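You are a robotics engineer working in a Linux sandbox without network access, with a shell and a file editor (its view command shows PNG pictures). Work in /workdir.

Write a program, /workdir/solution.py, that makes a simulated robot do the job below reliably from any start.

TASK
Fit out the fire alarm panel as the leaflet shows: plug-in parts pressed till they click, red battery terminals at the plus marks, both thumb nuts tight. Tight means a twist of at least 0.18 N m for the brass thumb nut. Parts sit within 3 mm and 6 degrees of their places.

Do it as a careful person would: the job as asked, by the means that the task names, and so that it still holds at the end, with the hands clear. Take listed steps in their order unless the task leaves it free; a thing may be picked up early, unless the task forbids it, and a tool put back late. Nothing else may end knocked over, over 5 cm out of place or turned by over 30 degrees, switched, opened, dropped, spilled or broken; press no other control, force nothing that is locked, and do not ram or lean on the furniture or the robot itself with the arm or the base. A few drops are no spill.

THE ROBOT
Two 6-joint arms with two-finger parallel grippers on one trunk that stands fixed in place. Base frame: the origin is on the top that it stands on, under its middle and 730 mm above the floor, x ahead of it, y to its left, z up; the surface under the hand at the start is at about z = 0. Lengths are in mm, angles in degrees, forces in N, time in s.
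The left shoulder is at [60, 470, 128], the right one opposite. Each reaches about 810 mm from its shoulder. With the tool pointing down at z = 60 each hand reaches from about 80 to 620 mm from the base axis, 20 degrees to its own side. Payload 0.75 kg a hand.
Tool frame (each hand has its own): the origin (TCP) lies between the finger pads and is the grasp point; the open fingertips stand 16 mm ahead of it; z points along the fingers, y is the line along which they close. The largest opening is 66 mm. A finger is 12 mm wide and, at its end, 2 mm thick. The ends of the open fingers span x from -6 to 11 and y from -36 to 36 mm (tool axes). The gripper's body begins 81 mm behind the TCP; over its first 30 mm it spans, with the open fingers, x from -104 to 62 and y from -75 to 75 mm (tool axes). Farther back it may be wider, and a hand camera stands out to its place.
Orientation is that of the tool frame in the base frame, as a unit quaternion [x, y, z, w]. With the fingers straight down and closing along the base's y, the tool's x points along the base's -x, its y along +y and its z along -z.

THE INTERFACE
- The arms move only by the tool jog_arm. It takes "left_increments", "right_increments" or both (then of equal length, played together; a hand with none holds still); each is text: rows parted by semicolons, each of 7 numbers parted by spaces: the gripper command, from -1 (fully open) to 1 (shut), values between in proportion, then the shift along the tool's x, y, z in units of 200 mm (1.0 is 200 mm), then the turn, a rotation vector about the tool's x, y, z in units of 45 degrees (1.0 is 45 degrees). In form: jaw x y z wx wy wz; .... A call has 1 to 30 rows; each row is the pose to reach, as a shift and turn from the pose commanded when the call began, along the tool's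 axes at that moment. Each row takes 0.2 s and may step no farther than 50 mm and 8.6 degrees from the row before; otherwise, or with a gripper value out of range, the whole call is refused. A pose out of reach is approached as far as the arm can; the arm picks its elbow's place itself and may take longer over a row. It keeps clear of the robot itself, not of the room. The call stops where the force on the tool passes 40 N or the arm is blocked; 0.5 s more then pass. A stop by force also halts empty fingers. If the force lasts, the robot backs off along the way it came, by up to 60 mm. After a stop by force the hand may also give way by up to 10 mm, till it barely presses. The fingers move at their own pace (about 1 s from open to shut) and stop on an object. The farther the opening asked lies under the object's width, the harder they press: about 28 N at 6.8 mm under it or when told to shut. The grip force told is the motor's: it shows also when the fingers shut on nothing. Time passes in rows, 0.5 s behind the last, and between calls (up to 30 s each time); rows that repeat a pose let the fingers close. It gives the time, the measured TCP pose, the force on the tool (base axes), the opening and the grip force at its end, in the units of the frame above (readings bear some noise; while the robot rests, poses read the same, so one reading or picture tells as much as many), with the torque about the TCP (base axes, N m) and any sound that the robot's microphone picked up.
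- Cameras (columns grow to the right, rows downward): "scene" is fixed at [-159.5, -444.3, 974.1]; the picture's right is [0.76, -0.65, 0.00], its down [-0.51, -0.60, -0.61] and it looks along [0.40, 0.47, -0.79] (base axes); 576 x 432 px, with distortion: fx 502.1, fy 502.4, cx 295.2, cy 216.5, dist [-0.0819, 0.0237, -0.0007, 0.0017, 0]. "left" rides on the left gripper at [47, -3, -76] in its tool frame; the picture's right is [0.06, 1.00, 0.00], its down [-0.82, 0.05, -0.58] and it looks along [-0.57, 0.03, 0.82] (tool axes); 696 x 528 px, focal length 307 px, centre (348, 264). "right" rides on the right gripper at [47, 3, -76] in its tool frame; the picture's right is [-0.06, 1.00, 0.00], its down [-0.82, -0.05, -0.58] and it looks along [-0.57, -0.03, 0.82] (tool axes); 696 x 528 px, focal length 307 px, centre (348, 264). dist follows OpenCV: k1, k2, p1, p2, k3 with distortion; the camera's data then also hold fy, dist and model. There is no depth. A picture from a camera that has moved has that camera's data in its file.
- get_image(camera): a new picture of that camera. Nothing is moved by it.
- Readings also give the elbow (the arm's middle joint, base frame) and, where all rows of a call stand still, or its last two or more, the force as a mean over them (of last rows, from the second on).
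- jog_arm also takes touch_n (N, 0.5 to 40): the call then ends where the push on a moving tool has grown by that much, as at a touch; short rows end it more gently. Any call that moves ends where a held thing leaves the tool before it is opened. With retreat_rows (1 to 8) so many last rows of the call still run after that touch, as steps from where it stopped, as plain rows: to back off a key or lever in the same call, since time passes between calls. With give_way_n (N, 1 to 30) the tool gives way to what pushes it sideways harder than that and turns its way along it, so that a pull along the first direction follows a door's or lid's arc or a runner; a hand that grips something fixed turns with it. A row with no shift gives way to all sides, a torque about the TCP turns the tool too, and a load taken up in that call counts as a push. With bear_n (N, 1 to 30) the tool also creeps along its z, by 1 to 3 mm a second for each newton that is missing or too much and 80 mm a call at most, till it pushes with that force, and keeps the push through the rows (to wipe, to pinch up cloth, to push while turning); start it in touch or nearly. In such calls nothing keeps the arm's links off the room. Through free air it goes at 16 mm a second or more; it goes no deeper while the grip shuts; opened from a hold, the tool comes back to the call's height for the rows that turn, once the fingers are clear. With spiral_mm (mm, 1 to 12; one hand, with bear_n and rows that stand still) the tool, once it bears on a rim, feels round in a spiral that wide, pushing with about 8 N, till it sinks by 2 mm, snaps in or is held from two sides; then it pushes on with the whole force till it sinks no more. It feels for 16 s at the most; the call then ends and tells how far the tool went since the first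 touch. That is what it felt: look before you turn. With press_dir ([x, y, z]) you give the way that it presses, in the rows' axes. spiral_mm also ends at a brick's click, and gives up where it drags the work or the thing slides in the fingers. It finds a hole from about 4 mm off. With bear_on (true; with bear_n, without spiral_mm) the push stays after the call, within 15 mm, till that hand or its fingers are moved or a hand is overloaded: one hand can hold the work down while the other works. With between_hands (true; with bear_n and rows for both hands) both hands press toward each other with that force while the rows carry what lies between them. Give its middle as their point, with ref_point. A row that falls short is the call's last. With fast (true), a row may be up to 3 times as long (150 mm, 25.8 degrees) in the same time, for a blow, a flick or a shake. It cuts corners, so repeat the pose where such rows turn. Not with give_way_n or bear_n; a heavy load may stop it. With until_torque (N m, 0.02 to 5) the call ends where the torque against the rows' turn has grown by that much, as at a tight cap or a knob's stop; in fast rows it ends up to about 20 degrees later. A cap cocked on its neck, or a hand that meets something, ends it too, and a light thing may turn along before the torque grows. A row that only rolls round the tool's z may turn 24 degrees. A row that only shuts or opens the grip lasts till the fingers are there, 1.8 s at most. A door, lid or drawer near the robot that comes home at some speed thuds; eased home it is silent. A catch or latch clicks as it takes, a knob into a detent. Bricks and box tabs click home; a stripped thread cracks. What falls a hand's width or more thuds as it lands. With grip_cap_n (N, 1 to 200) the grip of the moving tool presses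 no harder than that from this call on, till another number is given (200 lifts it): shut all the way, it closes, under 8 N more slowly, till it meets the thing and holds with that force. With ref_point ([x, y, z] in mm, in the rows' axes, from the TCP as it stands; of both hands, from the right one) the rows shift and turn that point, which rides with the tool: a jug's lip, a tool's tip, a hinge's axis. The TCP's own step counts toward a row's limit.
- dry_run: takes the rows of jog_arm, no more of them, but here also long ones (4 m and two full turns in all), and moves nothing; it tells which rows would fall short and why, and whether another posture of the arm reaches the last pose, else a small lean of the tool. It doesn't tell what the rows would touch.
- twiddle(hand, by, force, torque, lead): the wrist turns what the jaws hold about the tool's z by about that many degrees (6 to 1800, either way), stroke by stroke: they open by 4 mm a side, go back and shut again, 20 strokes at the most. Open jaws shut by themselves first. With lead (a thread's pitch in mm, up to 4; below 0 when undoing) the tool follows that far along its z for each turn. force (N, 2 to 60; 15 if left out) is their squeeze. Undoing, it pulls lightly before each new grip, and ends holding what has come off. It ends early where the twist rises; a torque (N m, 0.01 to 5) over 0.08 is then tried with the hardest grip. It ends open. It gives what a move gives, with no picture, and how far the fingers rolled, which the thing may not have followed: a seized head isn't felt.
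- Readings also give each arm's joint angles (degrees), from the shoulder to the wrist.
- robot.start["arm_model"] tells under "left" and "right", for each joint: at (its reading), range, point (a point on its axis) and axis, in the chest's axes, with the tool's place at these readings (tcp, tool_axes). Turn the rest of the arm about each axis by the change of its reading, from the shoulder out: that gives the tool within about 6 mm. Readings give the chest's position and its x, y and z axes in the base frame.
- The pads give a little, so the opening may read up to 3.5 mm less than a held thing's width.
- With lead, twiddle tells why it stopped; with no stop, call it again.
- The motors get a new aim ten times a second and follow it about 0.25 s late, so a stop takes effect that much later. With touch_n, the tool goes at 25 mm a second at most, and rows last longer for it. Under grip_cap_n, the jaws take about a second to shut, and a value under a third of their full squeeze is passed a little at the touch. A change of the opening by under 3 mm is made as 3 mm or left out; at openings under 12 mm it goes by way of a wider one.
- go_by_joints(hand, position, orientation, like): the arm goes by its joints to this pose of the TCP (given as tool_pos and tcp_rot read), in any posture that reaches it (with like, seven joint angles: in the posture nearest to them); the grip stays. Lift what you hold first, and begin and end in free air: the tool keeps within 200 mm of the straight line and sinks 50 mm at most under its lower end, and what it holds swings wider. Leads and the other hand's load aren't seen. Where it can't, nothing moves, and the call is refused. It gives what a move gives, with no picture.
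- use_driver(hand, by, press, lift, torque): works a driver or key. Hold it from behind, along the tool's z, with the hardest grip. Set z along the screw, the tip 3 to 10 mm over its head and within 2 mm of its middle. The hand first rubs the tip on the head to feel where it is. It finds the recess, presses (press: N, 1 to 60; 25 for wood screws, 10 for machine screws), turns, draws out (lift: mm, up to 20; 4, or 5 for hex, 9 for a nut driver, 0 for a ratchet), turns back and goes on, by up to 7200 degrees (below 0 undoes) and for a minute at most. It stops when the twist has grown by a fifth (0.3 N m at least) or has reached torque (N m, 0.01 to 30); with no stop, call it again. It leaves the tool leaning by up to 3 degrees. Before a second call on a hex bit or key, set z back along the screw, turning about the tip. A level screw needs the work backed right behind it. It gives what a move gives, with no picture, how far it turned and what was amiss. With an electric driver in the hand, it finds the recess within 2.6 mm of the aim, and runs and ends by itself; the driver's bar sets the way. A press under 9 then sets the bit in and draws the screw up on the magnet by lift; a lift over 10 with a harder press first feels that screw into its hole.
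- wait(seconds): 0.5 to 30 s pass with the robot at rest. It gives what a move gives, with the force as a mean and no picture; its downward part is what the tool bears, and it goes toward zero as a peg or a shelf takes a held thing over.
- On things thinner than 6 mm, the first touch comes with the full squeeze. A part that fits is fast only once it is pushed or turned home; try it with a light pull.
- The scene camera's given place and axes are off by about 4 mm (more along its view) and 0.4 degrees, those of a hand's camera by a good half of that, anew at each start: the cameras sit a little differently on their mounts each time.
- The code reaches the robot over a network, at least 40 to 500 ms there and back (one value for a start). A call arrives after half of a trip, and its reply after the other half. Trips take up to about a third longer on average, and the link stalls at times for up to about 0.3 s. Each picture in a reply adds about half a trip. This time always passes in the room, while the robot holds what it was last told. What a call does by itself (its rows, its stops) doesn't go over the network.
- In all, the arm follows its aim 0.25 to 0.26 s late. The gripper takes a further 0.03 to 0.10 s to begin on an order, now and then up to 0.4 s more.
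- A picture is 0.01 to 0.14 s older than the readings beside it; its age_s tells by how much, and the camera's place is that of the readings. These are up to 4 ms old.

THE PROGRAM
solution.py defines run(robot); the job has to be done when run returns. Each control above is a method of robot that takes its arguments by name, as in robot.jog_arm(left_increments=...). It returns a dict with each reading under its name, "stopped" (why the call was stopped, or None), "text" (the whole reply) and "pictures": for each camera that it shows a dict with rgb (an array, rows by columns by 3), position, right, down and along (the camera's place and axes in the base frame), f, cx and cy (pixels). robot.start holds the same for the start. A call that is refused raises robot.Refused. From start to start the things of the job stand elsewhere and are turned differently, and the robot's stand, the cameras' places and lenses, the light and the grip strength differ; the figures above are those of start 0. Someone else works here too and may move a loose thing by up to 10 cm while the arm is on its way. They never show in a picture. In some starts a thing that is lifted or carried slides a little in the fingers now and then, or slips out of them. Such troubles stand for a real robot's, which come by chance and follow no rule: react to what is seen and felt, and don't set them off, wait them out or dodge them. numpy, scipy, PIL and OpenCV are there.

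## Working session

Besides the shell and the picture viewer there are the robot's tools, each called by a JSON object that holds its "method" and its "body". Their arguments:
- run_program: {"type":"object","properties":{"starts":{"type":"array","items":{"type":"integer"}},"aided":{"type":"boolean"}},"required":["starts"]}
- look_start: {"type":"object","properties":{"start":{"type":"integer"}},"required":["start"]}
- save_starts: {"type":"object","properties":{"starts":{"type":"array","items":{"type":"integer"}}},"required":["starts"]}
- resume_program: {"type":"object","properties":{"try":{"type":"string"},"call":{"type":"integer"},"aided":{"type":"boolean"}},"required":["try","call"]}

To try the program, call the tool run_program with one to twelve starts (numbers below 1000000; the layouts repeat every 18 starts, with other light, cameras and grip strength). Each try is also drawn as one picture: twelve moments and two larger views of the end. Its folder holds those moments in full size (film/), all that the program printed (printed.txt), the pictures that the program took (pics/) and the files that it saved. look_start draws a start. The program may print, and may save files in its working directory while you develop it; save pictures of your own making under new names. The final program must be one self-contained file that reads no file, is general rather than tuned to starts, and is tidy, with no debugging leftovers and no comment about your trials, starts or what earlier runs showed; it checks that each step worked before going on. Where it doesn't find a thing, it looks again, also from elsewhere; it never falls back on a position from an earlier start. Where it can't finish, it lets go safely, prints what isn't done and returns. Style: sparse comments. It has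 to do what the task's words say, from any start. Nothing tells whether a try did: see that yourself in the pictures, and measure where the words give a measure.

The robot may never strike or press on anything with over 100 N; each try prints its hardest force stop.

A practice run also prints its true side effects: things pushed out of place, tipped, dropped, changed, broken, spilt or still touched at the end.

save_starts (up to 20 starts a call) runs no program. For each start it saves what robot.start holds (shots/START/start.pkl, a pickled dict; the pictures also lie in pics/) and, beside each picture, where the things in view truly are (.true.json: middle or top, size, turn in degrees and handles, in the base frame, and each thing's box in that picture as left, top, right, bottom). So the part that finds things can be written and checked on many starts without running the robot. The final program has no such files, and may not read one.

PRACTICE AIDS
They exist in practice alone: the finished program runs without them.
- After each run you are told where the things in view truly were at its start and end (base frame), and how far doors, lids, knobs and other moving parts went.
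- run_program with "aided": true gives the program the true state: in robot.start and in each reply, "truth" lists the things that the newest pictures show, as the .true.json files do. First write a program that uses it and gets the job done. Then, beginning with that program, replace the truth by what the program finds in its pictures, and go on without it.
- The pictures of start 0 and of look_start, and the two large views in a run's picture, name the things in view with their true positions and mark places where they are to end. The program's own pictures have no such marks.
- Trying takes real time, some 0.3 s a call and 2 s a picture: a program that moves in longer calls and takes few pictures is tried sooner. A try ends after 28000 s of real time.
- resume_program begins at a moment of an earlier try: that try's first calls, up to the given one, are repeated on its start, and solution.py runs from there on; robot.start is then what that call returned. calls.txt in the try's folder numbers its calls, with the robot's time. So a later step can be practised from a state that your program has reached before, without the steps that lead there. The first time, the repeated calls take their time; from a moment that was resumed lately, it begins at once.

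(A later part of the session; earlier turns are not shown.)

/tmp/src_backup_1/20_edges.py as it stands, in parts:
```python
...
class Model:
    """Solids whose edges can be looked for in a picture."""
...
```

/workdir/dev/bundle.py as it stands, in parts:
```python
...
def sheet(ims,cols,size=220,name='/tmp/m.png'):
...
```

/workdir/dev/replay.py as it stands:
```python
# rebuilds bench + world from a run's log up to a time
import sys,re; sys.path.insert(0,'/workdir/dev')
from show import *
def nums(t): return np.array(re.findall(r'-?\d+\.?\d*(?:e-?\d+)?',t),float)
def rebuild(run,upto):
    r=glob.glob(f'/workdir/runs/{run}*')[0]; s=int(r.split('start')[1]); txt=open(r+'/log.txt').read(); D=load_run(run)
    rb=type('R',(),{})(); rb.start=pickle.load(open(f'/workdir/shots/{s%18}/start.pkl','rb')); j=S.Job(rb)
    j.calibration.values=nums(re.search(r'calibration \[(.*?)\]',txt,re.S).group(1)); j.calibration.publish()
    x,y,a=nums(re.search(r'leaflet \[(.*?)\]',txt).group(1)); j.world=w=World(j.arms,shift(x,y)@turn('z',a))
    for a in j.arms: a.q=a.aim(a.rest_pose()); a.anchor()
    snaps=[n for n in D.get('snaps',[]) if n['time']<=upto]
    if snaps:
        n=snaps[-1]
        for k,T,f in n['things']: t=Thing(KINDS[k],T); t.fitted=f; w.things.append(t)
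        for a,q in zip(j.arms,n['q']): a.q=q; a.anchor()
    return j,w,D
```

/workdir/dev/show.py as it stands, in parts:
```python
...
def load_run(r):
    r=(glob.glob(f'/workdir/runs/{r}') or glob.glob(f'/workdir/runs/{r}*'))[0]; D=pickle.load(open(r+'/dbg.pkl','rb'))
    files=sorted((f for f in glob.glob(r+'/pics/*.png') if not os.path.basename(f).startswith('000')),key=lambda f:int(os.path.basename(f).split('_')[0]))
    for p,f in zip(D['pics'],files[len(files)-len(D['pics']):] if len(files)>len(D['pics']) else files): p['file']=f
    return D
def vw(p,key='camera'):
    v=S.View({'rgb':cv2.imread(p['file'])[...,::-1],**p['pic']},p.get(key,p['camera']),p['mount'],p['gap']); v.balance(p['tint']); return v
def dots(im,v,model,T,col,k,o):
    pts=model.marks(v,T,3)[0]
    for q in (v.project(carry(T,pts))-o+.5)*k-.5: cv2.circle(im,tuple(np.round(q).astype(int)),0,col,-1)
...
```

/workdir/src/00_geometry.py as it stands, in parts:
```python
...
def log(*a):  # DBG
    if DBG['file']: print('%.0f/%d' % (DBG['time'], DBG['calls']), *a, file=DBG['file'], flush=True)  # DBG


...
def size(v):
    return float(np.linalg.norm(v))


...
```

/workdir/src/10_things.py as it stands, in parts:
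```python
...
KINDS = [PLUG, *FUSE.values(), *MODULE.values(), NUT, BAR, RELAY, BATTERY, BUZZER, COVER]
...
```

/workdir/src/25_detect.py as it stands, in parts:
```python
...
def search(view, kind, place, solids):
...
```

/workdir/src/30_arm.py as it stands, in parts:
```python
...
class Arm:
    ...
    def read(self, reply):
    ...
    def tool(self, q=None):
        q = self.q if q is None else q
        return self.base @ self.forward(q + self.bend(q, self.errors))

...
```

```bash
cd /workdir && for r in runs/017*; do echo "== $r"; grep -v -E "STROKE|TEXT|panel|regrip|rolled|press|way |survey|missed|pull" $r/log.txt | grep -B4 -E "does not get to" | cut -c1-200 | grep -v "^--"; done 2>/dev/null | head -70
```

```text
== runs/017_start1818
== runs/017_start1819
== runs/017_start1820
== runs/017_start1821
== runs/017_start1822
== runs/017_start1823
== runs/017_start1824
504/202    hover 40 0.77 [-0.69 -1.01  0.81 -0.18  0.19  0.01]
508/203       settle [ 13.22  12.51 -23.04  -0.17   0.74  -0.09]
509/204       settle [ 13.26  11.48 -22.48  -0.26   0.69  -0.1 ]
509/204    at grip [ 13.26  11.48 -22.48  -0.26   0.69  -0.1 ] [ 0.02 -1.2   1.  ]
509/204 TROUBLE the hand does not get to the brown fuse
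513/207    hover 41 0.82 [ 0.09 -0.33  0.7  -0.17  0.22  0.04]
518/208       settle [ 14.37  12.91 -22.14   0.05   0.21   0.05]
519/209       settle [ 14.38  12.85 -22.11   0.04   0.21   0.05]
519/209    at grip [ 14.38  12.85 -22.11   0.04   0.21   0.05] [-0.11  0.5   1.2 ]
519/209 TROUBLE the hand does not get to the brown fuse
== runs/017_start1825
== runs/017_start1826
1153/407    hover 79 0.72 [ 2.85  6.04 -0.55 -0.23 -0.01  0.56]
1157/408       settle [ 1.59 -0.31  2.29  0.04 -0.36  0.04]
1158/409       settle [-0.07  1.25  8.21  0.35  0.11  0.18]
1158/409    at grip [-0.07  1.25  8.21  0.35  0.11  0.18] [0.28 1.8  0.9 ]
1158/409 TROUBLE the hand does not get to the buzzer
== runs/017_start1827
1113/481    hover 73 0.87 [-1.46  0.49 -0.67 -0.22 -0.16 -0.2 ]
1119/482       settle [ 4.11  1.17  5.16 -0.25 -0.76 -0.19]
1121/483       settle [ 0.55  2.37  5.4   0.18 -0.21  0.85]
1121/483    at grip [ 0.55  2.37  5.4   0.18 -0.21  0.85] [ 0.9  -0.19 11.4 ]
1121/483 TROUBLE the hand does not get to the yellow zone module
1135/487    hover 74 0.80 [ 1.   -0.24  0.21  0.21  0.37  0.14]
1138/488       settle [ 1.4  -1.99  4.54 -0.16 -0.64 -0.53]
1140/489       settle [ 1.91  2.45  4.55 -0.02 -0.57  0.48]
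1140/489    at grip [ 1.91  2.45  4.55 -0.02 -0.57  0.48] [0.98 1.31 6.7 ]
1140/489 TROUBLE the hand does not get to the yellow zone module
== runs/017_start1828
1324/525    hover 79 0.91 [ 1.32 -0.29  1.13 -0.06 -0.41 -0.21]
1328/526       settle [-2.15 -3.29 -5.79  0.28 -0.01 -0.04]
1329/527       settle [-2.22 -3.28 -5.81  0.29  0.02 -0.09]
1329/527    at grip [-2.22 -3.28 -5.81  0.29  0.02 -0.09] [ 0.5 -0.4  0.8]
1329/527 TROUBLE the hand does not get to the yellow zone module
1333/530    hover 80 0.92 [ 0.07  0.04  1.26 -0.06 -0.42  0.01]
1337/531       settle [-1.67 -2.88 -6.06  0.05 -0.09  0.29]
1338/532       settle [-1.58 -2.88 -6.    0.05 -0.12  0.24]
1338/532    at grip [-1.58 -2.88 -6.    0.05 -0.12  0.24] [ 1.  -1.1  1.6]
1338/532 TROUBLE the hand does not get to the yellow zone module
== runs/017_start1829
```

```bash
cd /workdir && for r in runs/017*; do echo "== $r"; grep -E "LOST|thud| new |PLAN" $r/log.txt | grep -B1 -A3 -E "LOST" | cut -c1-150 | grep -v "^--"; done 2>/dev/null | head -70; grep -c ELBOW runs/017*/log.txt | tr '\n' ' '; grep -h -o "heard.*" runs/017*/log.txt | sort | uniq -c
```

```text
== runs/017_start1818
== runs/017_start1819
1112/457 PLAN green zone module left cost 0.3 18.0 32.0 [-170.  314.   20.] (0, 0, 1) -> [55.  52.   9.8] True [ 46.  -9. 141.  -6.  50.   3.] [49. 54
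1130/464 LOST green zone module [-89.33 225.65  91.62] [-1.01  1.29 -0.3 ]
1135/467    new green zone module [-132.76  270.83   20.  ] (0, 0, 1) 0.40 []
1135/467 PLAN green zone module left cost 0.2 18.0 32.0 [-132.76  270.83   20.  ] (0, 0, 1) -> [55.  52.   9.8] True [ 47.   0. 130.  -6.  52.   2.] [
1188/484 PLAN yellow zone module left cost 1.3 46.0 60.0 [ 48.36 247.89   9.  ] (0, 1, 0) -> [ 55. 264.   0.] False [17. 34. 90. 29. 73. 57.] [   8.  
1200/490 LOST yellow zone module [ 52.03 256.72  41.75] [-0.   0.3 -1.8]
1205/493    new yellow zone module [ 49.71 244.83   9.  ] (0, 1, 0) 0.93 []
1205/493 PLAN yellow zone module left cost 4.3 46.0 60.0 [ 49.71 244.83   9.  ] (0, 1, 0) -> [ 55. 264.   0.] False [17. 34. 88. 29. 74. 57.] [   8.  
1234/506 PLAN yellow zone module left cost 0.1 18.0 32.0 [ 55. 264.  20.] (0, 0, 1) -> [55.  92.   9.8] True [30. 25. 93. -6. 64. 27.] [46. 45. 55. -6
== runs/017_start1820
820/358 PLAN buzzer left cost 2.3 22.0 36.0 [-270.  214.   11.] (0, 1, 0) -> [-195.  114.    0.] False [ 48.   6. 139.  44.  56.  45.] [ 96.  20. 125.
850/366 LOST buzzer [-260.73  225.52  105.12] [-1.6  0.8 -0.8]
855/369    new buzzer [-265.08  224.7    13.  ] (0, 0, -1) 0.79 []
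855/369 PLAN buzzer left cost 2.2 22.0 36.0 [-265.08  224.7    13.  ] (0, 0, -1) -> [-276.34  218.2    11.  ] False [ 81.  23. 112.  -8.  84.  -4.] [1
895/383 PLAN buzzer left cost 2.4 22.0 36.0 [-265.08  224.7    11.  ] (0, 1, 0) -> [-195.  114.    0.] False [ 45.   5. 140.  42.  57.  43.] [ 96.  20
== runs/017_start1821
1539/674 PLAN battery right cost 1.9 24.0 38.0 [  15.27 -230.79   26.  ] (0, 0, 1) -> [  0.  -80.    4.1] True [29. 22. 96.  7. 64. 71.] [47. 45. 56. 
1562/681 LOST battery [  31.48 -247.19  134.69] [-0.31  1.   -1.1 ]
1662/709    new battery [ 146.18 -284.96   26.  ] (0, 0, 1) 0.77 []
1692/715    new battery [  16.85 -235.4    26.  ] (0, 0, 1) 0.84 []
1692/715 PLAN battery right cost 2.0 24.0 38.0 [  16.85 -235.4    26.  ] (0, 0, 1) -> [  0.  -80.    4.1] True [32. 20. 98. -4. 60. 79.] [49. 40. 64. 
== runs/017_start1822
== runs/017_start1823
== runs/017_start1824
== runs/017_start1825
== runs/017_start1826
747/254 PLAN brown fuse left cost 1.1 23.0 37.0 [-120.  364.    6.] (0, 1, 0) -> [-95. 339.   0.] False [ -3.   6. 138.  38.  62.  35.] [ 58.  21. 122
769/261 LOST brown fuse [-118.78  376.61   38.42] [-1.    0.39 -1.6 ]
775/264    new brown fuse [-120.06  371.9     6.  ] (0, 1, 0) 0.89 []
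775/264 PLAN brown fuse left cost 1.1 23.0 37.0 [-120.06  371.9     6.  ] (0, 1, 0) -> [-120.06  371.9     0.  ] False [ -5.   6. 138.  37.  63.  34.]
815/277 PLAN brown fuse left cost 0.2 12.0 26.0 [-120.06  371.9    10.5 ] (0, 0, 1) -> [-58.   74.   15.3] True [ 25.  -7. 140.  -2.  48.   2.] [55. 3
== runs/017_start1827
== runs/017_start1828
1292/514 PLAN yellow zone module left cost 0.9 46.0 60.0 [-148.97  248.48    9.  ] (0, 1, 0) -> [-148.97  248.48    0.  ] False [ 33.  21. 114.  24.  
1309/520 LOST yellow zone module [-163.2   277.93   67.05] [ 0.1 -1.   1. ]
1315/523    new yellow zone module [-189.91  363.27   23.  ] (1, 0, 0) 0.78 []
1315/523 PLAN yellow zone module left cost 2.2 18.0 32.0 [-189.91  363.27   23.  ] (1, 0, 0) -> [-145.  314.    0.] False [ -4.  -6. 151.  36.  62.  3
1330/528 PLAN yellow zone module left cost 5.2 18.0 32.0 [-188.53  362.95   23.  ] (1, 0, 0) -> [-145.  314.    0.] False [ -3.  -6. 151.  36.  62.  3
== runs/017_start1829
runs/017_start1818/log.txt:0 runs/017_start1819/log.txt:0 runs/017_start1820/log.txt:0 runs/017_start1821/log.txt:0 runs/017_start1822/log.txt:0 runs/017_start1823/log.txt:0 runs/017_start1824/log.txt:0 runs/017_start1825/log.txt:0 runs/017_start1826/log.txt:0 runs/017_start1827/log.txt:0 runs/017_start1828/log.txt:0 runs/017_start1829/log.txt:0       1 heard: pop']
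    175 heard: snap']
```

```bash
cd /workdir && f=$(grep -l "heard: pop" runs/017*/log.txt); echo $f; grep -v -E "STROKE|settle|regrip|rolled|way " $f | grep -B14 -A8 "heard: pop" | cut -c1-170
```

```text
runs/017_start1819/log.txt
1033/428    hover 66 0.66 [-1.55  0.26  0.99  0.03  0.04 -0.35]
1038/430    at grip [-0.11 -0.53 -0.27 -0.03 -0.09 -0.34] [-0.11  0.6   0.8 ]
1040/431    gap 16.8 18.0
1045/434    in hand 67 0.73 [-0.05  0.34  1.07  0.04  0.74 -0.14] 0.89
1045/434    panel 67 left 0.80 1204 1 doubt 0.8 tool [-2.94  0.36  1.01 -0.11 -0.19  0.59]
1049/436    above [ 1.11 -0.01  8.65 -0.18 -0.1   0.05] [ 1.81 -0.58  0.9 ]
1051/437    bears [ 0.7  -0.61  4.66 -0.39 -0.21  0.18] [-3.13  3.27  3.5 ] 
1068/438    TEXT ['the left tool went since the first touch: [-1.3, 1.5, -3.5]']
1068/438    SPIRAL [-1.13  1.16  1.34  0.12  0.99  0.28] [ 0.5 -0.5 -0.6] 
1070/439    press 11 [-1.46  1.62  1.12  0.09  1.13  0.41] [ 1.83 -3.38 16.  ] 
1071/440    press 15 [-1.19  1.33  1.01  0.14  1.17  0.37] [-2.44  3.98 14.1 ] 
1073/441    TEXT ['heard: snap']
1073/441    press 19 [-1.28  1.52  0.09  0.08  1.05  0.39] [ 2.34 -4.18 18.5 ] SNAP
1074/442    press 23 [-1.28  1.52  0.09  0.08  1.05  0.39] [ 1.31 -0.59 22.7 ] SNAP
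1080/445    TEXT ['heard: pop']
1080/445 PLAN green zone module left cost 1.5 46.0 60.0 [-211.67  334.77    9.  ] (0, 1, 0) -> [-170.  314.    0.] False [ 27.   9. 135.  15.  72.  20.] [ 80.  14. 133. -
1086/446    TEXT ['heard: snap']
1086/447    hover 68 0.84 [ 0.71  0.22  0.04  0.17 -0.93 -0.3 ]
1095/448    at grip [-0.34 -0.69 -0.81  0.01  0.04  0.16] [ 0.3 -0.4  1.4]
1096/449    gap 44.9 46.0
1103/452    in hand 69 0.99 [ 0.16  0.13  0.02  0.59  1.64 -0.05] 0.99
1108/454    put [-1.02  0.49  0.14 -0.12  0.01  0.09] [-2.39 -1.42  6.4 ]
1112/457 PLAN green zone module left cost 0.3 18.0 32.0 [-170.  314.   20.] (0, 0, 1) -> [55.  52.   9.8] True [ 46.  -9. 141.  -6.  50.   3.] [49. 54. 38. -6. 90. 46.]
```

```bash
cd /workdir && for r in 1820 1824; do echo "== $r"; grep -v -E "STROKE|TEXT|settle|regrip|rolled|way " runs/017_start$r/log.txt | grep -B27 -A1 "does not go into" | cut -c1-190; done
```

```text
== 1820
639/267    press 30 [ 0.35 -0.03 -9.44 -0.29  0.05  0.41] [ 1.8 -1.  30.5] 
640/268    press 33 [ 0.37 -0.02 -9.86 -0.34  0.09  0.38] [ 0.2 -0.4 29.7] 
640/268    AGAIN purple fuse
645/272    in hand 44 0.50 [ 3.35 -0.35  9.71  0.13 -8.66 -0.1 ] 0.67
645/272    panel 44 left 0.68 883 1 doubt 0.7 tool [-0.33 -0.73  0.71 -0.2  -0.09 -0.09]
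649/274    above [-0.24 -1.23  9.74 -0.1  -0.07 -0.25] [ 0.7 -0.9  1.7]
652/275    bears [ -0.29  -0.91 -10.32  -0.08  -0.14  -0.26] [ 0.4 -1.4  1.8] 
653/276    press 11 [ -3.01  -0.57 -16.12   0.4    0.37  -0.33] [-0.8  0.2  6.7] 
654/277    press 15 [ -3.05  -0.51 -16.28   0.38   0.34  -0.33] [ 1.3 -0.6 16.7] 
656/278    press 19 [ -3.14  -0.47 -16.21   0.34   0.28  -0.24] [-0.3 -0.2 15.2] 
657/279    press 23 [ -3.13  -0.4  -16.28   0.34   0.29  -0.24] [-0.5  0.6 23.1] 
658/280    press 27 [ -3.93  -0.12 -16.86   0.33   0.39  -0.21] [ 1.21 -2.7  24.7 ] 
660/281    press 30 [ -6.11  -0.27 -19.52   0.42   0.88  -0.42] [ 0.4  1.  25.4] 
661/282    press 33 [ -6.11  -0.31 -19.82   0.48   0.78  -0.27] [ 2.21 -4.   30.5 ] 
661/282    AGAIN purple fuse
667/286    in hand 45 0.62 [  0.13   0.44  14.13   0.07 -12.73   0.4 ] 0.81
667/286    panel 45 left 0.76 783 1 doubt 0.7 tool [-0.39 -0.47  0.17 -0.08 -0.16 -0.03]
671/288    above [-0.68 -1.54  8.55 -0.04  0.03  0.17] [0.3 0.1 1. ]
673/289    bears [ -0.25  -1.62 -11.71  -0.08  -0.13   0.31] [ 0.2 -1.5  1.7] 
675/290    press 11 [ -3.63  -0.18 -20.06   0.59   0.52   0.05] [-1.   0.5  0. ] 
677/291    press 15 [ -6.66   3.13 -26.6    1.24   1.09  -0.19] [ 0.4  0.4 12.8] 
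678/292    press 19 [ -6.59   3.06 -26.79   1.22   1.06  -0.19] [ 1.51 -3.2  19.4 ] 
680/293    press 23 [ -6.53   3.07 -26.92   1.24   1.02  -0.08] [ 1.5 -0.2 21. ] 
681/294    press 27 [ -5.94   2.86 -27.48   1.22   0.85  -0.15] [-0.8 -1.5 23.8] 
682/295    press 30 [ -3.11   3.35 -33.35   1.17   0.76  -0.05] [ 4.21 -2.99 23.4 ] 
684/296    press 33 [ -3.18   3.19 -33.39   1.11   0.8   -0.07] [ 1.8 -1.3 31.5] 
684/296    AGAIN purple fuse
690/299 TROUBLE the purple fuse does not go into its place
695/303    in hand 46 0.06 [-4.85 -0.2   0.38  0.11 -3.26 -0.12] 0.24
== 1824
1148/490    hover 80 0.73 [-0.27 -0.97  0.4  -0.03 -0.25  0.31]
1154/491    at grip [-0.61 -0.5  -0.47 -0.3   0.02  0.01] [1.2  0.02 0.8 ]
1155/492    gap 16.9 18.0
1162/495    in hand 81 0.79 [ 0.34  0.02 -2.32  0.2   0.58  0.07] 0.87
1162/495    panel 81 left 0.78 1045 1 doubt 0.7 tool [-0.34 -0.55  0.18 -0.09 -0.39  0.03]
1166/497    above [ 0.26 -0.53  7.33 -0.01 -0.09 -0.21] [-1.2   0.28 -0.4 ]
1168/498    bears [-0.24 -0.64  3.79 -0.08  0.13 -0.02] [0.09 0.8  5.7 ] 
1185/499    SPIRAL [-0.21 -0.51  3.73 -0.05  0.14  0.51] [-4.64  2.53  6.4 ] 
1185/499    AGAIN green zone module
1189/503    in hand 82 0.76 [ 0.34 -0.23 -1.69  0.35  0.03  0.15] 0.86
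1189/503    panel 82 left 0.78 1042 1 doubt 0.7 tool [-0.04 -0.59  1.34 -0.2  -0.47  0.09]
1193/505    above [-0.26 -0.23  8.45 -0.05  0.07  0.29] [ 0.92 -1.19  1.2 ]
1195/506    bears [-0.7  -0.3   6.81 -0.04  0.1   0.17] [ 1.01 -0.88  3.6 ] 
1213/507    SPIRAL [-0.52 -0.79  6.62 -0.16  0.4  -0.39] [ 1.06 -3.58  7.1 ] 
1213/507    AGAIN green zone module
1216/511    in hand 83 0.78 [-0.06 -0.04  0.38  0.03  0.05  0.08] 0.87
1216/511    panel 83 left 0.77 1026 1 doubt 0.7 tool [-0.3  -0.36  0.64 -0.11 -0.35  0.14]
1220/513    above [-0.9   0.65  8.82  0.24  0.24  0.19] [ 0.1 -0.1  0.8]
1223/514    bears [-0.55 -0.49  5.51 -0.11  0.13  0.25] [ 0.32 -1.    8.7 ] 
1240/515    SPIRAL [-0.6  -0.61  5.67  0.01  0.26  0.18] [-0.48 -1.11  4.4 ] 
1240/515    AGAIN green zone module
1243/519    in hand 84 0.74 [-0.   -0.04  0.17  0.01  0.07 -0.04] 0.86
1243/519    panel 84 left 0.75 1032 1 doubt 0.7 tool [-0.29 -0.44  0.73 -0.11 -0.29  0.1 ]
1247/521    above [-0.77 -0.14  8.19 -0.1   0.2  -0.07] [ 0.61 -0.59  0.9 ]
1249/522    bears [-0.61 -0.43  5.48 -0.31  0.1  -0.02] [ 0.91 -0.79  6.4 ] 
1266/523    SPIRAL [-0.82 -0.34  5.55 -0.26  0.36 -0.49] [-2.41  0.56  2.7 ] 
1266/523    AGAIN green zone module
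1269/526 TROUBLE the green zone module does not go into its place
1276/530    in hand 85 0.81 [-1.12  0.4   4.2  -0.46 -0.74 -0.27] 0.89
```

```bash
cd /workdir && grep -v -E "STROKE|TEXT|settle|regrip|rolled|way " runs/017_start1820/log.txt | awk -F/ '$1>=560 && $1<=641 || $1>=690 && $1<=790' | grep -v press | cut -c1-190; export OMP_NUM_THREADS=1 OPENBLAS_NUM_THREADS=1; python3 dev/show.py 017_start1820 39 40 41 42 43 44 45 46
```

```text
563/225    hover 39 0.78 [-0.47 -0.07  0.99 -0.15  0.06  0.06]
568/227    at grip [-0.87 -0.19 -0.74  0.17  0.02  0.2 ] [-0.1 -0.8  1. ]
569/228    gap 22.0 23.0
579/232    in hand 40 0.98 [-0.31  0.44  1.14  0.01  0.33 -0.07] 0.98
583/234    put [-1.59 -1.03  2.09 -0.17 -0.1  -0.02] [-0.9  1.6  8.3]
588/237 PLAN purple fuse left cost 0.1 12.0 26.0 [-58.55 259.15  10.5 ] (0, 0, 1) -> [-58.  130.   15.3] True [ 39.  11. 118.  -3.  52.   0.] [52. 23. 94. -3. 63. 53.]
594/239    hover 41 0.56 [-1.21 -0.85 -0.07  0.11  0.06 -0.79]
598/240    at grip [-0.58  1.16 -1.09  0.18 -0.16  0.04] [ 0.9 -0.3  1.3]
600/241    gap 11.1 12.0
604/244    in hand 42 0.57 [ 6.05 -0.    6.85  0.02  8.23  0.01] 0.82
604/244    panel 42 left 0.73 757 1 doubt 0.7 tool [-0.29 -0.78 -0.19  0.08  0.3  -0.1 ]
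608/246    above [-0.06  0.19  8.31 -0.14 -0.06 -0.35] [-0.6 -0.8  2.3]
610/247    bears [ 0.3  -0.33 -4.23 -0.48 -0.16 -0.01] [-4.91  3.59 15.7 ] 
619/254    AGAIN purple fuse
625/258    in hand 43 0.42 [ 6.33 -0.86  3.68 -0.08 -3.85  0.04] 0.70
625/258    panel 43 left 0.70 869 1 doubt 0.7 tool [-0.19 -0.23 -0.04 -0.   -0.09 -0.07]
629/260    above [ 1.53 -0.91  9.26 -0.11 -0.2  -0.04] [ 0.3 -0.7  1.1]
631/261    bears [ 1.72 -0.22 -7.76 -0.2  -0.14  0.37] [-3.5   2.49 10.5 ] 
640/268    AGAIN purple fuse
690/299 TROUBLE the purple fuse does not go into its place
695/303    in hand 46 0.06 [-4.85 -0.2   0.38  0.11 -3.26 -0.12] 0.24
699/305    put [-0.52 -1.34 -0.41 -0.39 -0.35 -0.13] [ 0.4 -1.3  1.4]
703/308 PLAN purple fuse left cost 0.6 23.0 37.0 [-58.55 259.15  10.5 ] (0, 0, 1) -> [-58.  130.   15.3] True [ 39.  10. 118.  -3.  52. -90.] [ 53.  23.  94.  -3.  63. -36.]
708/310    hover 47 None None
708/310    new purple fuse [-68.1  262.58   6.  ] (0, 1, 0) 0.88 []
708/310 TROUBLE the purple fuse is not where it was
712/311 PLAN purple fuse left cost 1.7 23.0 37.0 [-68.1  262.58   6.  ] (0, 1, 0) -> [-68.1  262.58   0.  ] False [ 26.   0. 146.  74.  21.  75.] [  12.   28.  113.   44.   79. -143.]
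727/315    hover 48 0.63 [0.56 0.87 1.22 0.27 0.05 0.43]
732/317    at grip [ 0.79  0.68  0.3  -0.3  -0.15 -0.02] [ 0.3 -0.3  0.1]
734/318    gap 22.0 23.0
752/323    in hand 49 0.92 [-2.95  0.47  2.96 -0.01 -4.56  0.05] 0.93
756/325    put [ 0.68 -1.    2.3  -0.21 -0.03  0.07] [ 0.8  2.  10.2]
761/328 PLAN purple fuse left cost 0.1 12.0 26.0 [-68.1  262.58  10.5 ] (0, 0, 1) -> [-58.  130.   15.3] True [ 39.   9. 120.  -3.  51.   1.] [52. 23. 94. -3. 63. 53.]
767/330    hover 50 0.55 [ 0.75 -1.29 -0.05  0.15  0.13  0.1 ]
772/331    at grip [ 1.37 -0.07  0.26  0.1  -0.28 -0.31] [-0.4  0.2  0.6]
773/332    gap 11.1 12.0
777/335    in hand 51 0.50 [-0.63  1.04 -0.29 -0.13  0.11  0.15] 0.87
777/335    panel 51 left 0.72 766 1 doubt 0.7 tool [-0.63 -0.71 -0.13  0.01  0.15 -0.1 ]
781/337    above [ 0.5  -0.68  8.72  0.2   0.19  0.01] [ 0.5 -0.5  1.2]
784/338    bears [ 0.76  0.19 -0.23  0.33  0.23 -0.05] [0.3 2.4 9.7] 
```

View /tmp/m.png

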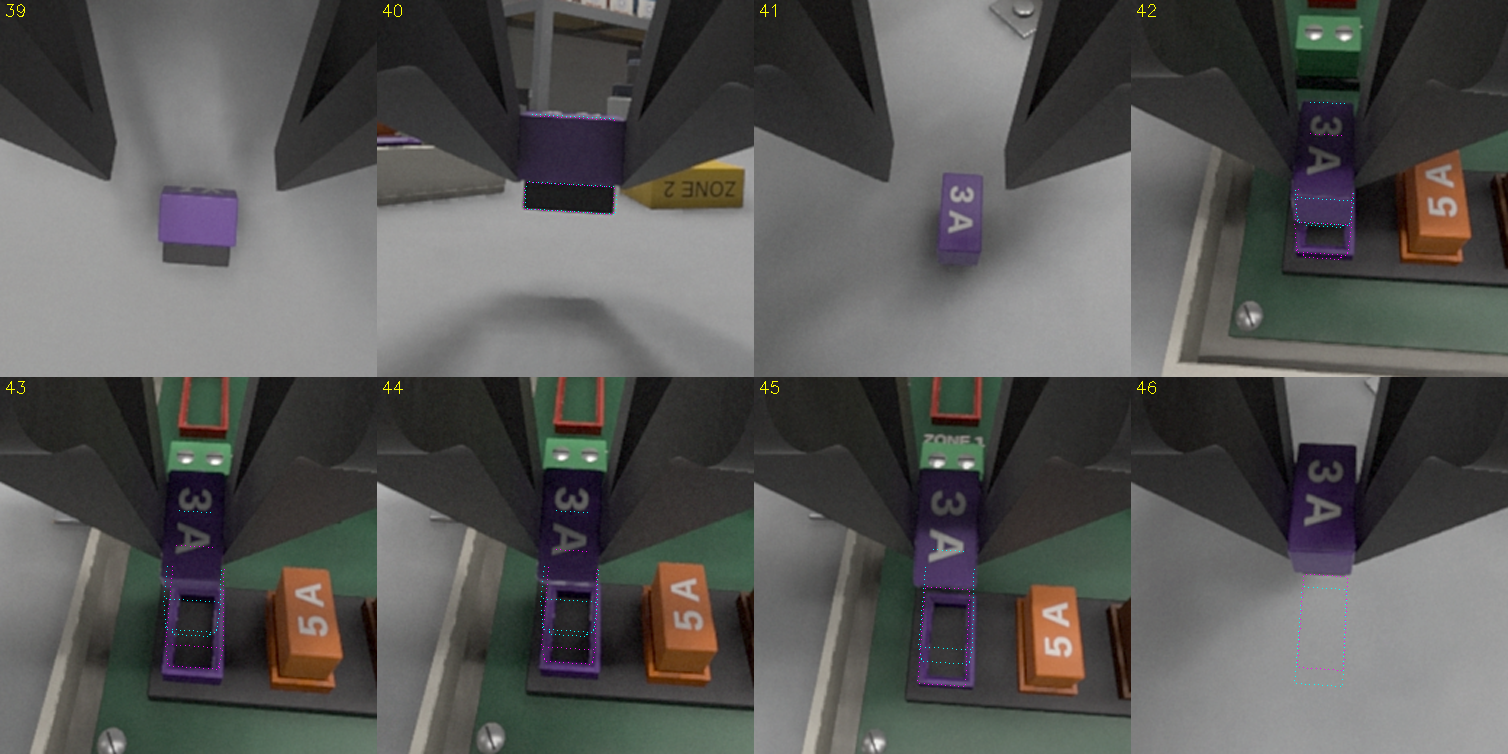

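```bash
cd /workdir && cat > dev/t_inhand.py <<'EOF'
import sys,re; sys.path.insert(0,'/workdir/dev')
from replay import *
rows=[]
for r in sorted(glob.glob('/workdir/runs/%s*'%sys.argv[1])):
    L=open(r+'/log.txt').read().split('\n'); kind=None
    for i,l in enumerate(L):
        if ' PLAN ' in l: kind=' '.join(l.split(' cost')[0].split()[2:-1]); final='True' in l
        if 'in hand' in l:
            t=l.split('in hand')[1]; idx,sure=t.split()[:2]; o=nums(t[t.index('['):t.index(']')])
            nxt=[x for x in L[i+1:i+30] if re.search('AGAIN|PLAN|in hand|TROUBLE',x)][:1]
            rows.append((r[-4:],int(idx),kind,final,float(sure),o,'AGAIN' if nxt and 'AGAIN' in nxt[0] else ''))
O=np.array([r[5] for r in rows]); print(len(rows),'abs percentiles 50/90/97',*[np.percentile(np.abs(O),p,0) for p in (50,90,97)],sep='\n')
for r in rows:
    if size(r[5][:3]*[1,1,.7])>2.6 or abs(r[5][3:]).max()>4 or r[4]<0.45 and 'cover' not in r[2] or r[6]: print(*r)
EOF
export OMP_NUM_THREADS=1 OPENBLAS_NUM_THREADS=1; python3 dev/t_inhand.py 017
```

```text
548
abs percentiles 50/90/97
[0.29 0.19 0.52 0.11 0.66 0.11]
[0.95 0.47 1.81 0.31 2.05 0.37]
[1.71 0.7  3.33 0.44 3.39 0.59]
1818 41 orange fuse True 0.55 [-0.02  0.21 -2.34 -0.02 -1.02  0.09] AGAIN
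1819 77 yellow zone module False 0.9 [ 1.66  0.21  4.12  0.1  -0.42 -0.15] 
1819 81 red zone module False 0.77 [ 0.02  0.18  4.7   0.05  1.02 -0.31] 
1820 42 purple fuse True 0.57 [ 6.05 -0.    6.85  0.02  8.23  0.01] AGAIN
1820 43 purple fuse True 0.42 [ 6.33 -0.86  3.68 -0.08 -3.85  0.04] AGAIN
1820 44 purple fuse True 0.5 [ 3.35 -0.35  9.71  0.13 -8.66 -0.1 ] AGAIN
1820 45 purple fuse True 0.62 [  0.13   0.44  14.13   0.07 -12.73   0.4 ] AGAIN
1820 46 purple fuse True 0.06 [-4.85 -0.2   0.38  0.11 -3.26 -0.12] 
1820 49 purple fuse False 0.92 [-2.95  0.47  2.96 -0.01 -4.56  0.05] 
1820 92 battery True 0.9 [-3.05  0.29  0.46 -0.27 -4.58 -0.11] 
1821 45 orange fuse True 0.63 [ 0.52  0.07 -2.49 -0.25  0.63 -0.01] AGAIN
1821 75 green zone module True 0.7 [ 0.31  0.05 -1.54 -0.02  0.47  0.26] AGAIN
1821 76 green zone module True 0.82 [ 0.04 -0.01 -0.64 -0.03 -0.14  0.14] AGAIN
1822 46 purple fuse True 0.63 [ 1.01  0.03 -5.56 -0.04 -0.48  0.01] AGAIN
1822 47 purple fuse True 0.62 [-1.79 -0.21  6.52  0.07 -0.05 -0.17] 
1822 53 relay False 0.75 [ 0.08  0.16  4.51 -0.02 -1.57  0.11] 
1822 67 blue zone module True 0.77 [-0.2   0.25  3.88 -0.07  0.67 -0.16] 
1823 75 green zone module True 0.68 [ 0.46 -0.33 -2.42  0.37  0.48  0.59] AGAIN
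1823 76 green zone module True 0.7 [ 0.    0.06  0.19 -0.13  0.07  0.1 ] AGAIN
1823 108 thumb nut True 0.6 [-0.28  0.68  3.82 -0.16  1.16  0.01] 
1824 81 green zone module True 0.79 [ 0.34  0.02 -2.32  0.2   0.58  0.07] AGAIN
1824 82 green zone module True 0.76 [ 0.34 -0.23 -1.69  0.35  0.03  0.15] AGAIN
1824 83 green zone module True 0.78 [-0.06 -0.04  0.38  0.03  0.05  0.08] AGAIN
1824 84 green zone module True 0.74 [-0.   -0.04  0.17  0.01  0.07 -0.04] AGAIN
1824 85 green zone module True 0.81 [-1.12  0.4   4.2  -0.46 -0.74 -0.27] 
1824 102 fuse cover True 0.9 [ 0.1   0.2   0.13 -0.13 -0.43  0.03] AGAIN
1825 37 brown fuse False 0.8 [ 2.71  0.2   3.12  0.01  3.28 -0.21] 
1826 63 brown fuse True 0.72 [ 1.78 -0.33 -0.15  0.38  5.67 -0.11] 
1826 76 purple fuse True 0.71 [ 1.97 -0.28 -2.58 -0.01  2.05  0.  ] 
1826 78 buzzer False 0.79 [-0.16  0.03  5.02 -0.03 -1.2   0.14] 
1828 26 terminal plug True 0.64 [-0.38  0.25  0.34  0.19  0.06  0.08] AGAIN
1828 51 purple fuse True 0.77 [ 0.11  0.2  -0.9   0.04 -1.78 -0.21] AGAIN
1828 52 purple fuse True 0.73 [ 0.32 -0.11 -1.14  0.11 -0.28 -0.03] AGAIN
1828 55 buzzer False 0.8 [2.47 0.58 2.14 0.08 1.89 0.05] 
1828 108 thumb nut True 0.68 [-0.45  0.09 -0.04  0.   -0.44  0.02] AGAIN
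1828 109 thumb nut True 0.63 [-1.02  0.1  -0.01  0.1  -4.81  0.06] AGAIN
1828 110 thumb nut True 0.6 [ 1.01 -0.24 -1.09  0.04  4.17 -0.02] 
```

```bash
cd /workdir && cat > dev/sheet.py <<'EOF'
# sheet.py run:idx ... in-hand crops with overlays (magenta fit, cyan guess)
import sys; sys.path.insert(0,'/workdir/dev')
from show import *
ims=[]; C={}
for a in sys.argv[1:]:
    r,i=a.split(':'); D=C.setdefault(r,None) or load_run('*'+r if '_' not in r else r); C[r]=D
    p=D['pics'][int(i)]; v=vw(p); (x0,y0,x1,y1),k=(268,90,428,320),1.75
    im=cv2.resize(np.clip(255*(np.clip(v.image[y0:y1,x0:x1,::-1],0,255)/255)**0.7,0,255).astype(np.uint8),None,fx=k,fy=k,interpolation=cv2.INTER_CUBIC)
    if 'held' in p:
        m=Model(KINDS[p['held'][0]].solids); dots(im,v,m,v.tool@p['guess'],(255,255,0),k,np.array([x0,y0])); dots(im,v,m,v.tool@p['held'][1],(255,0,255),k,np.array([x0,y0]))
    im=np.ascontiguousarray(im[::-1,::-1]); cv2.putText(im,a[-8:],(4,16),0,.55,(0,255,255),1); ims.append(im)
c=min(5,len(ims))
while len(ims)%c: ims.append(ims[0]*0)
cv2.imwrite('/tmp/m.png',np.vstack([np.hstack(ims[i:i+c]) for i in range(0,len(ims),c)]))
EOF
export OMP_NUM_THREADS=1 OPENBLAS_NUM_THREADS=1; python3 dev/sheet.py 1818:41 1821:45 1822:46 1822:47 1826:76 1824:81 1824:83 1824:85 1823:75 1821:75; for r in 1818 1821 1822 1823 1828; do grep -E "in hand|above|bears|SPIRAL|AGAIN|PLAN" runs/017_start$r/log.txt | grep -B3 "AGAIN" | grep -v "^--" | cut -c1-100; done | head -60
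```

```text
486/230    above [-1.02 -0.66  8.36  0.04 -0.08 -0.02] [ 0.4 -0.7  1.1]
488/231    bears [-0.27 -0.7   4.   -0.03 -0.29 -0.07] [-0.1  0.6  5. ] 
505/232    SPIRAL [-0.72 -0.37  4.09  0.29  0.03 -0.46] [0.6 1.8 3.5] 
505/232    AGAIN orange fuse
602/262    above [-0.57 -0.32  8.4  -0.25  0.06 -0.06] [ 0.  -0.3  0.5]
604/263    bears [-1.07 -0.4   3.95 -0.31  0.09  0.04] [-1.9   0.59  5.6 ] 
621/264    SPIRAL [-0.99 -0.44  3.81 -0.12  0.17  0.07] [-3.42  3.98  7.8 ] 
621/264    AGAIN orange fuse
1106/488    above [-1.03  0.01  4.94  0.06  0.36 -0.  ] [-1.51  1.69 -0.6 ]
1108/489    bears [-0.45 -0.64  3.58 -0.15  0.25  0.12] [-1.5   0.59  7.2 ] 
1124/490    SPIRAL [-1.15  0.08  3.85 -0.29 -0.18  0.05] [-1.01  1.09  5.4 ] 
1124/490    AGAIN green zone module
1131/496    above [-0.05 -0.66  7.86 -0.24  0.15 -0.24] [ 1.41 -1.69  0.6 ]
1133/497    bears [ 0.04 -0.55  4.31 -0.24  0.04 -0.09] [-4.63  4.77  7.3 ] 
1150/498    SPIRAL [-0.62  0.2   4.34 -0.56  0.07 -0.19] [ 5.55 -7.77  4.9 ] 
1150/498    AGAIN green zone module
655/283    above [-1.82 -0.51  6.72 -0.   -0.02 -0.2 ] [ 1.3  -0.39  2.7 ]
657/284    bears [-1.74 -0.58  6.42  0.    0.   -0.14] [-1.11  1.49  7.4 ] 
674/285    SPIRAL [-1.72 -0.74  6.74  0.29 -0.01 -0.3 ] [-1.31  2.09  6.  ] 
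674/285    AGAIN purple fuse
1108/472    above [ 0.13  0.19  8.26 -0.07 -0.05 -0.1 ] [ 0.1 -1.2  0.8]
1110/473    bears [-0.43 -0.26  5.29 -0.17 -0.01 -0.14] [-2.91  2.69  1.5 ] 
1128/474    SPIRAL [-0.9  -0.11  5.37 -0.04  0.24 -0.6 ] [ 8.02 -7.88  4.4 ] 
1128/474    AGAIN green zone module
1135/480    above [-0.14  1.49  9.45  0.02  0.32 -0.09] [ 1.1 -1.4  1.4]
1137/481    bears [-1.16 -0.52  4.62 -0.42  0.35 -0.15] [ 1.91 -3.19  9.2 ] 
1154/482    SPIRAL [-0.91 -0.32  4.76 -0.3   0.33 -0.68] [ 1.41 -2.2   4.4 ] 
1154/482    AGAIN green zone module
312/112    bears [ 1.06 -0.83  5.64 -0.19  0.11  0.1 ] [-0.1 -0.9  2.9] 
330/113    TEXT ['the left tool went since the first touch: [-1.5, 1.7, -0.9]', 'stopped in row 3 (l
330/113    SPIRAL [-0.86  0.64  4.7  -0.68  0.94  0.28] [-2.89  2.91  0.3 ] 
330/113    AGAIN terminal plug
782/309    above [-1.7   0.44  9.98  0.09  0.33 -0.33] [ 1.2 -0.5  1. ]
784/310    bears [-0.35 -0.65  3.82 -0.17 -0.03 -0.18] [ 0.6 -0.7  9.5] 
802/311    SPIRAL [-0.23 -0.57  3.81  0.24  0.15 -0.19] [ 3.69 -2.31  7.7 ] 
802/311    AGAIN purple fuse
809/317    above [-0.09 -2.23 10.12 -0.08 -0.05 -0.12] [ 0.8 -0.1  1.7]
811/318    bears [ 0.02 -1.77  9.   -0.04  0.01 -0.24] [0.7 1.1 3.1] 
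828/319    SPIRAL [-0.3  -0.27  5.13  0.47  0.26  0.23] [-1.69  2.11  5.  ] 
828/319    AGAIN purple fuse
1907/762    in hand 108 0.68 [-0.45  0.09 -0.04  0.   -0.44  0.02] 0.90
1912/764    above [ 1.64 -1.03 10.9  -0.19  0.04  0.16] [-0.5  0.   1. ]
1914/765    bears [ 1.88 -1.68  6.04 -0.1  -0.06  0.1 ] [-0.3 -0.2  2.8] 
1925/770    AGAIN thumb nut
1938/775    in hand 109 0.63 [-1.02  0.1  -0.01  0.1  -4.81  0.06] 0.88
1942/777    above [ 1.12 -1.63 12.37  0.04  0.21  0.1 ] [0.  0.9 0.7]
1944/778    bears [ 2.27 -1.19  5.41  0.39 -0.12 -0.17] [-0.  -0.9  5.5] 
1955/783    AGAIN thumb nut
```

View /tmp/m.png

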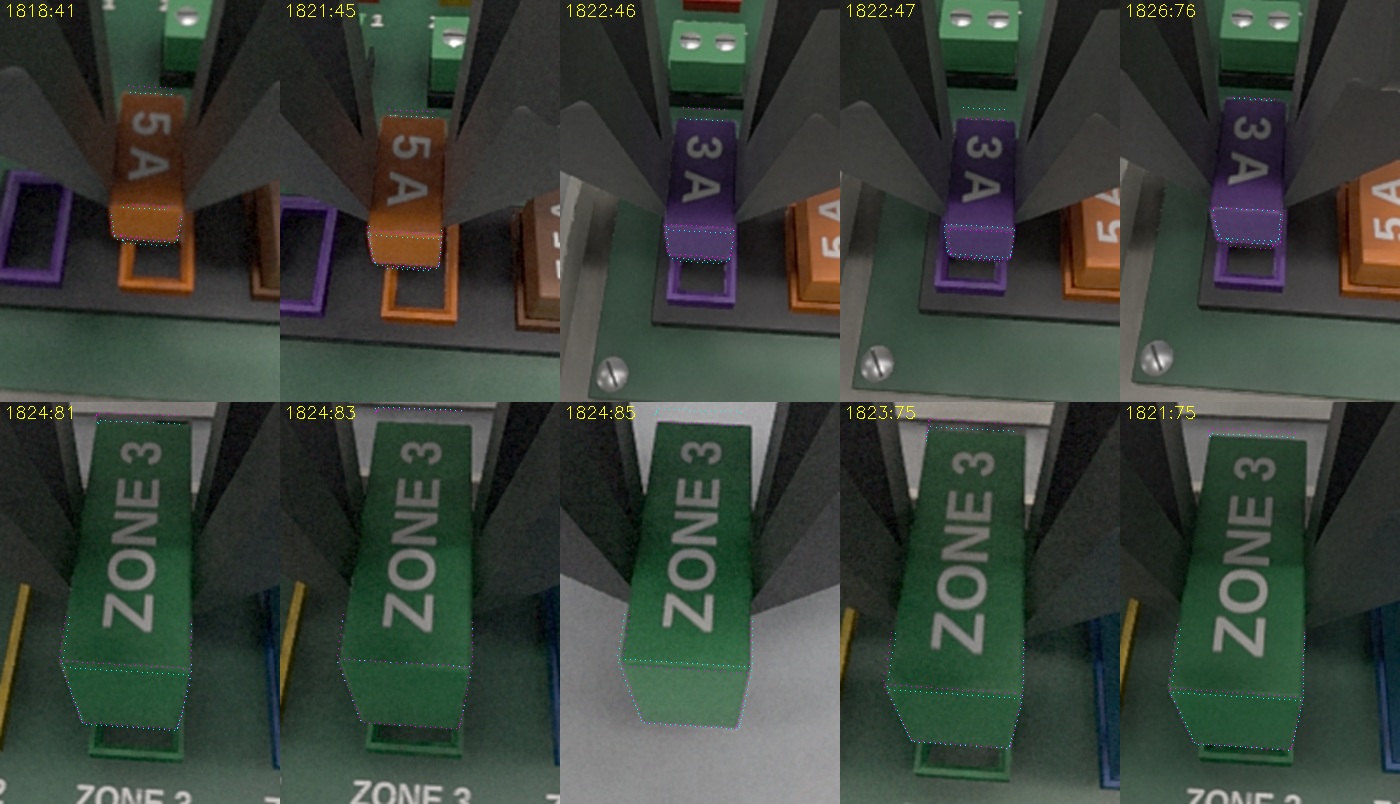

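```bash
cd /workdir && awk -F/ '$1>=1905 && $1<=1995' runs/017_start1828/log.txt | grep -v -E "settle|TEXT|panel|way" | cut -c1-140 | head -40; echo; for r in runs/017*; do echo -n "${r: -4} "; grep -E "NUTSEEN" $r/log.txt | awk '{printf "h%.1f/t%.2f ",$3,$4}'; grep STROKE $r/log.txt | awk '{t[NR]=$4} END{printf "strokes %d", NR}'; grep -c "TROUBLE" $r/log.txt | awk '{print " troubles",$1}'; done
```

```text
1907/762    in hand 108 0.68 [-0.45  0.09 -0.04  0.   -0.44  0.02] 0.90
1912/764    above [ 1.64 -1.03 10.9  -0.19  0.04  0.16] [-0.5  0.   1. ]
1914/765    bears [ 1.88 -1.68  6.04 -0.1  -0.06  0.1 ] [-0.3 -0.2  2.8] 
1920/767    STROKE 303.7 0.84 0.042 [-3.46 -0.22 -1.91] 24.8 [-0.7  0.   3.1] None
1923/769    pull 1.424750973541137 [ 0.2  0.5 -0.2]
1925/770    pull 4.024803532444594 [ 0.8  0.9 -1.1]
1925/770    AGAIN thumb nut
1938/775    in hand 109 0.63 [-1.02  0.1  -0.01  0.1  -4.81  0.06] 0.88
1942/777    above [ 1.12 -1.63 12.37  0.04  0.21  0.1 ] [0.  0.9 0.7]
1944/778    bears [ 2.27 -1.19  5.41  0.39 -0.12 -0.17] [-0.  -0.9  5.5] 
1951/780    STROKE 301.3 0.84 0.068 [-5.83  2.87  2.67] 24.8 [ 1.2 -0.9  4.6] None
1954/782    pull 1.2404700923462144 [-0.8 -0.5 -1.1]
1955/783    pull 6.125342112649008 [ 1.   0.9 -1.1]
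1955/783    AGAIN thumb nut
1969/788    in hand 110 0.60 [ 1.01 -0.24 -1.09  0.04  4.17 -0.02] 0.80
1973/790    above [-1.91  1.46 11.08 -0.21  0.32 -0.11] [-0.1 -0.1  0.9]
1975/791    bears [-1.46  0.95  6.8  -0.21  0.31 -0.17] [-1.8  -0.59 -0.3 ] 
1993/792    SPIRAL [-0.94 -0.15  2.95  0.05  0.18 -0.99] [-1.6  -1.19  0.4 ] 

1818 h1.0/t5.30 h-1.3/t6.11 strokes 47 troubles 1
1819 h0.1/t5.30 h-1.4/t6.20 strokes 27 troubles 3
1820 h0.6/t5.30 h-0.0/t6.10 strokes 42 troubles 3
1821 h0.2/t5.30 h-1.0/t6.21 strokes 43 troubles 10
1822 h0.3/t5.30 h-0.4/t6.21 strokes 48 troubles 2
1823 h0.7/t5.30 h-2.4/t6.57 strokes 58 troubles 1
1824 h0.3/t5.30 h-0.6/t6.13 strokes 59 troubles 4
1825 h0.4/t5.30 h-1.1/t6.15 strokes 67 troubles 1
1826 strokes 0 troubles 14
1827 h-0.1/t5.30 h-1.8/t6.11 strokes 97 troubles 4
1828 h-0.2/t5.30 h-1.3/t6.19 strokes 43 troubles 4
1829 h0.4/t5.30 h-1.3/t6.17 strokes 42 troubles 0
```

```bash
cd /workdir && for r in runs/017*; do grep -E "PLAN|hover| new |not where| put " $r/log.txt | awk -v r=${r: -4} '{a[NR]=$0} END{for(i=1;i<=NR;i++) if(a[i]~/not where/){ for(j=i;j>0&&a[j]!~/PLAN/;j--); p=a[j]; sub(/ ->.*/,"",p); sub(/cost [0-9. ]*/,"",p); h=a[j+1]; sub(/.*hover/,"",h); n=""; for(k=j+1;k<=NR&&k<j+8;k++) if(a[k]~/PLAN/){n=a[k]; sub(/ ->.*/,"",n); sub(/.*cost [0-9. ]*/,"",n); break}; print r, p, (a[j-1]~/ put /?"AFTERPUT":""), "|", substr(h,1,34), "=>", n}}'; done | tr -s ' ' | cut -c1-200
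```

```text
1818 161/66 PLAN terminal plug left [-189.76 -0.54 7.5 ] (0, 1, 0) | 19 None None => [-139.02 51.11 7.5 ] (0, 1, 0)
1819 1326/552 PLAN red zone module left [116.45 343.01 20. ] (0, 0, 1) AFTERPUT | 84 0.48 [ 1.14 -11.77 1.17 -0 => [117.68 331.26 20. ] (0, 0, 1)
1820 703/308 PLAN purple fuse left [-58.55 259.15 10.5 ] (0, 0, 1) AFTERPUT | 47 None None => [-68.1 262.58 6. ] (0, 1, 0)
1822 1363/591 PLAN battery right [ 27.04 -212.31 26. ] (0, 0, 1) | 86 None None => [ 29.32 -212.19 26. ] (0, 0, 1)
1822 1682/724 PLAN thumb nut right [-233.7 -88.61 9. ] (0, 0, -1) | 110 0.80 [ 0.61 1.74 -18.18 17 => [-233.09 -86.86 9. ] (0, 0, 1)
1823 329/130 PLAN terminal plug left [-170. -86. 10.5] (0, 0, 1) AFTERPUT | 29 None None => [-120.17 -17.98 10.5 ] (0, 0, 1)
1824 1324/554 PLAN yellow zone module left [-10.55 263.2 9. ] (0, 1, 0) | 88 None None => [-69.87 263.18 9. ] (0, 1, 0)
1825 445/194 PLAN brown fuse left [135.45 361.79 6. ] (0, 1, 0) | 35 0.64 [ 7.04 -1.96 0.56 -0.16 => [142.49 359.83 6. ] (0, 1, 0)
1826 815/277 PLAN brown fuse left [-120.06 371.9 10.5 ] (0, 0, 1) AFTERPUT | 61 0.73 [-1.11 7.66 0.13 0.05 => [-121.17 379.55 10.5 ] (0, 0, 1)
1826 937/324 PLAN orange fuse left [-45. 414. 10.5] (0, 0, 1) AFTERPUT | 68 0.61 [-1.53 7.02 -0.52 -0.05 => [-46.55 421.03 10.5 ] (0, 0, 1)
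1827 204/77 PLAN terminal plug left [-163.08 94.89 7.5 ] (0, 1, 0) | 22 None None => [-158.39 22.12 7.5 ] (0, 1, 0)
1827 1241/537 PLAN red zone module left [-118.7 352.76 9. ] (0, 1, 0) | 81 0.80 [-8.86 1.6 0.94 -0.23 => [-127.64 354.27 9. ] (0, 1, 0)
1828 1185/467 PLAN green zone module left [-234.83 330.55 9. ] (0, 1, 0) | 70 0.66 [-0.68 -8.34 -1.21 -0.41 => [-235.75 322.02 9. ] (0, 1, 0)
```

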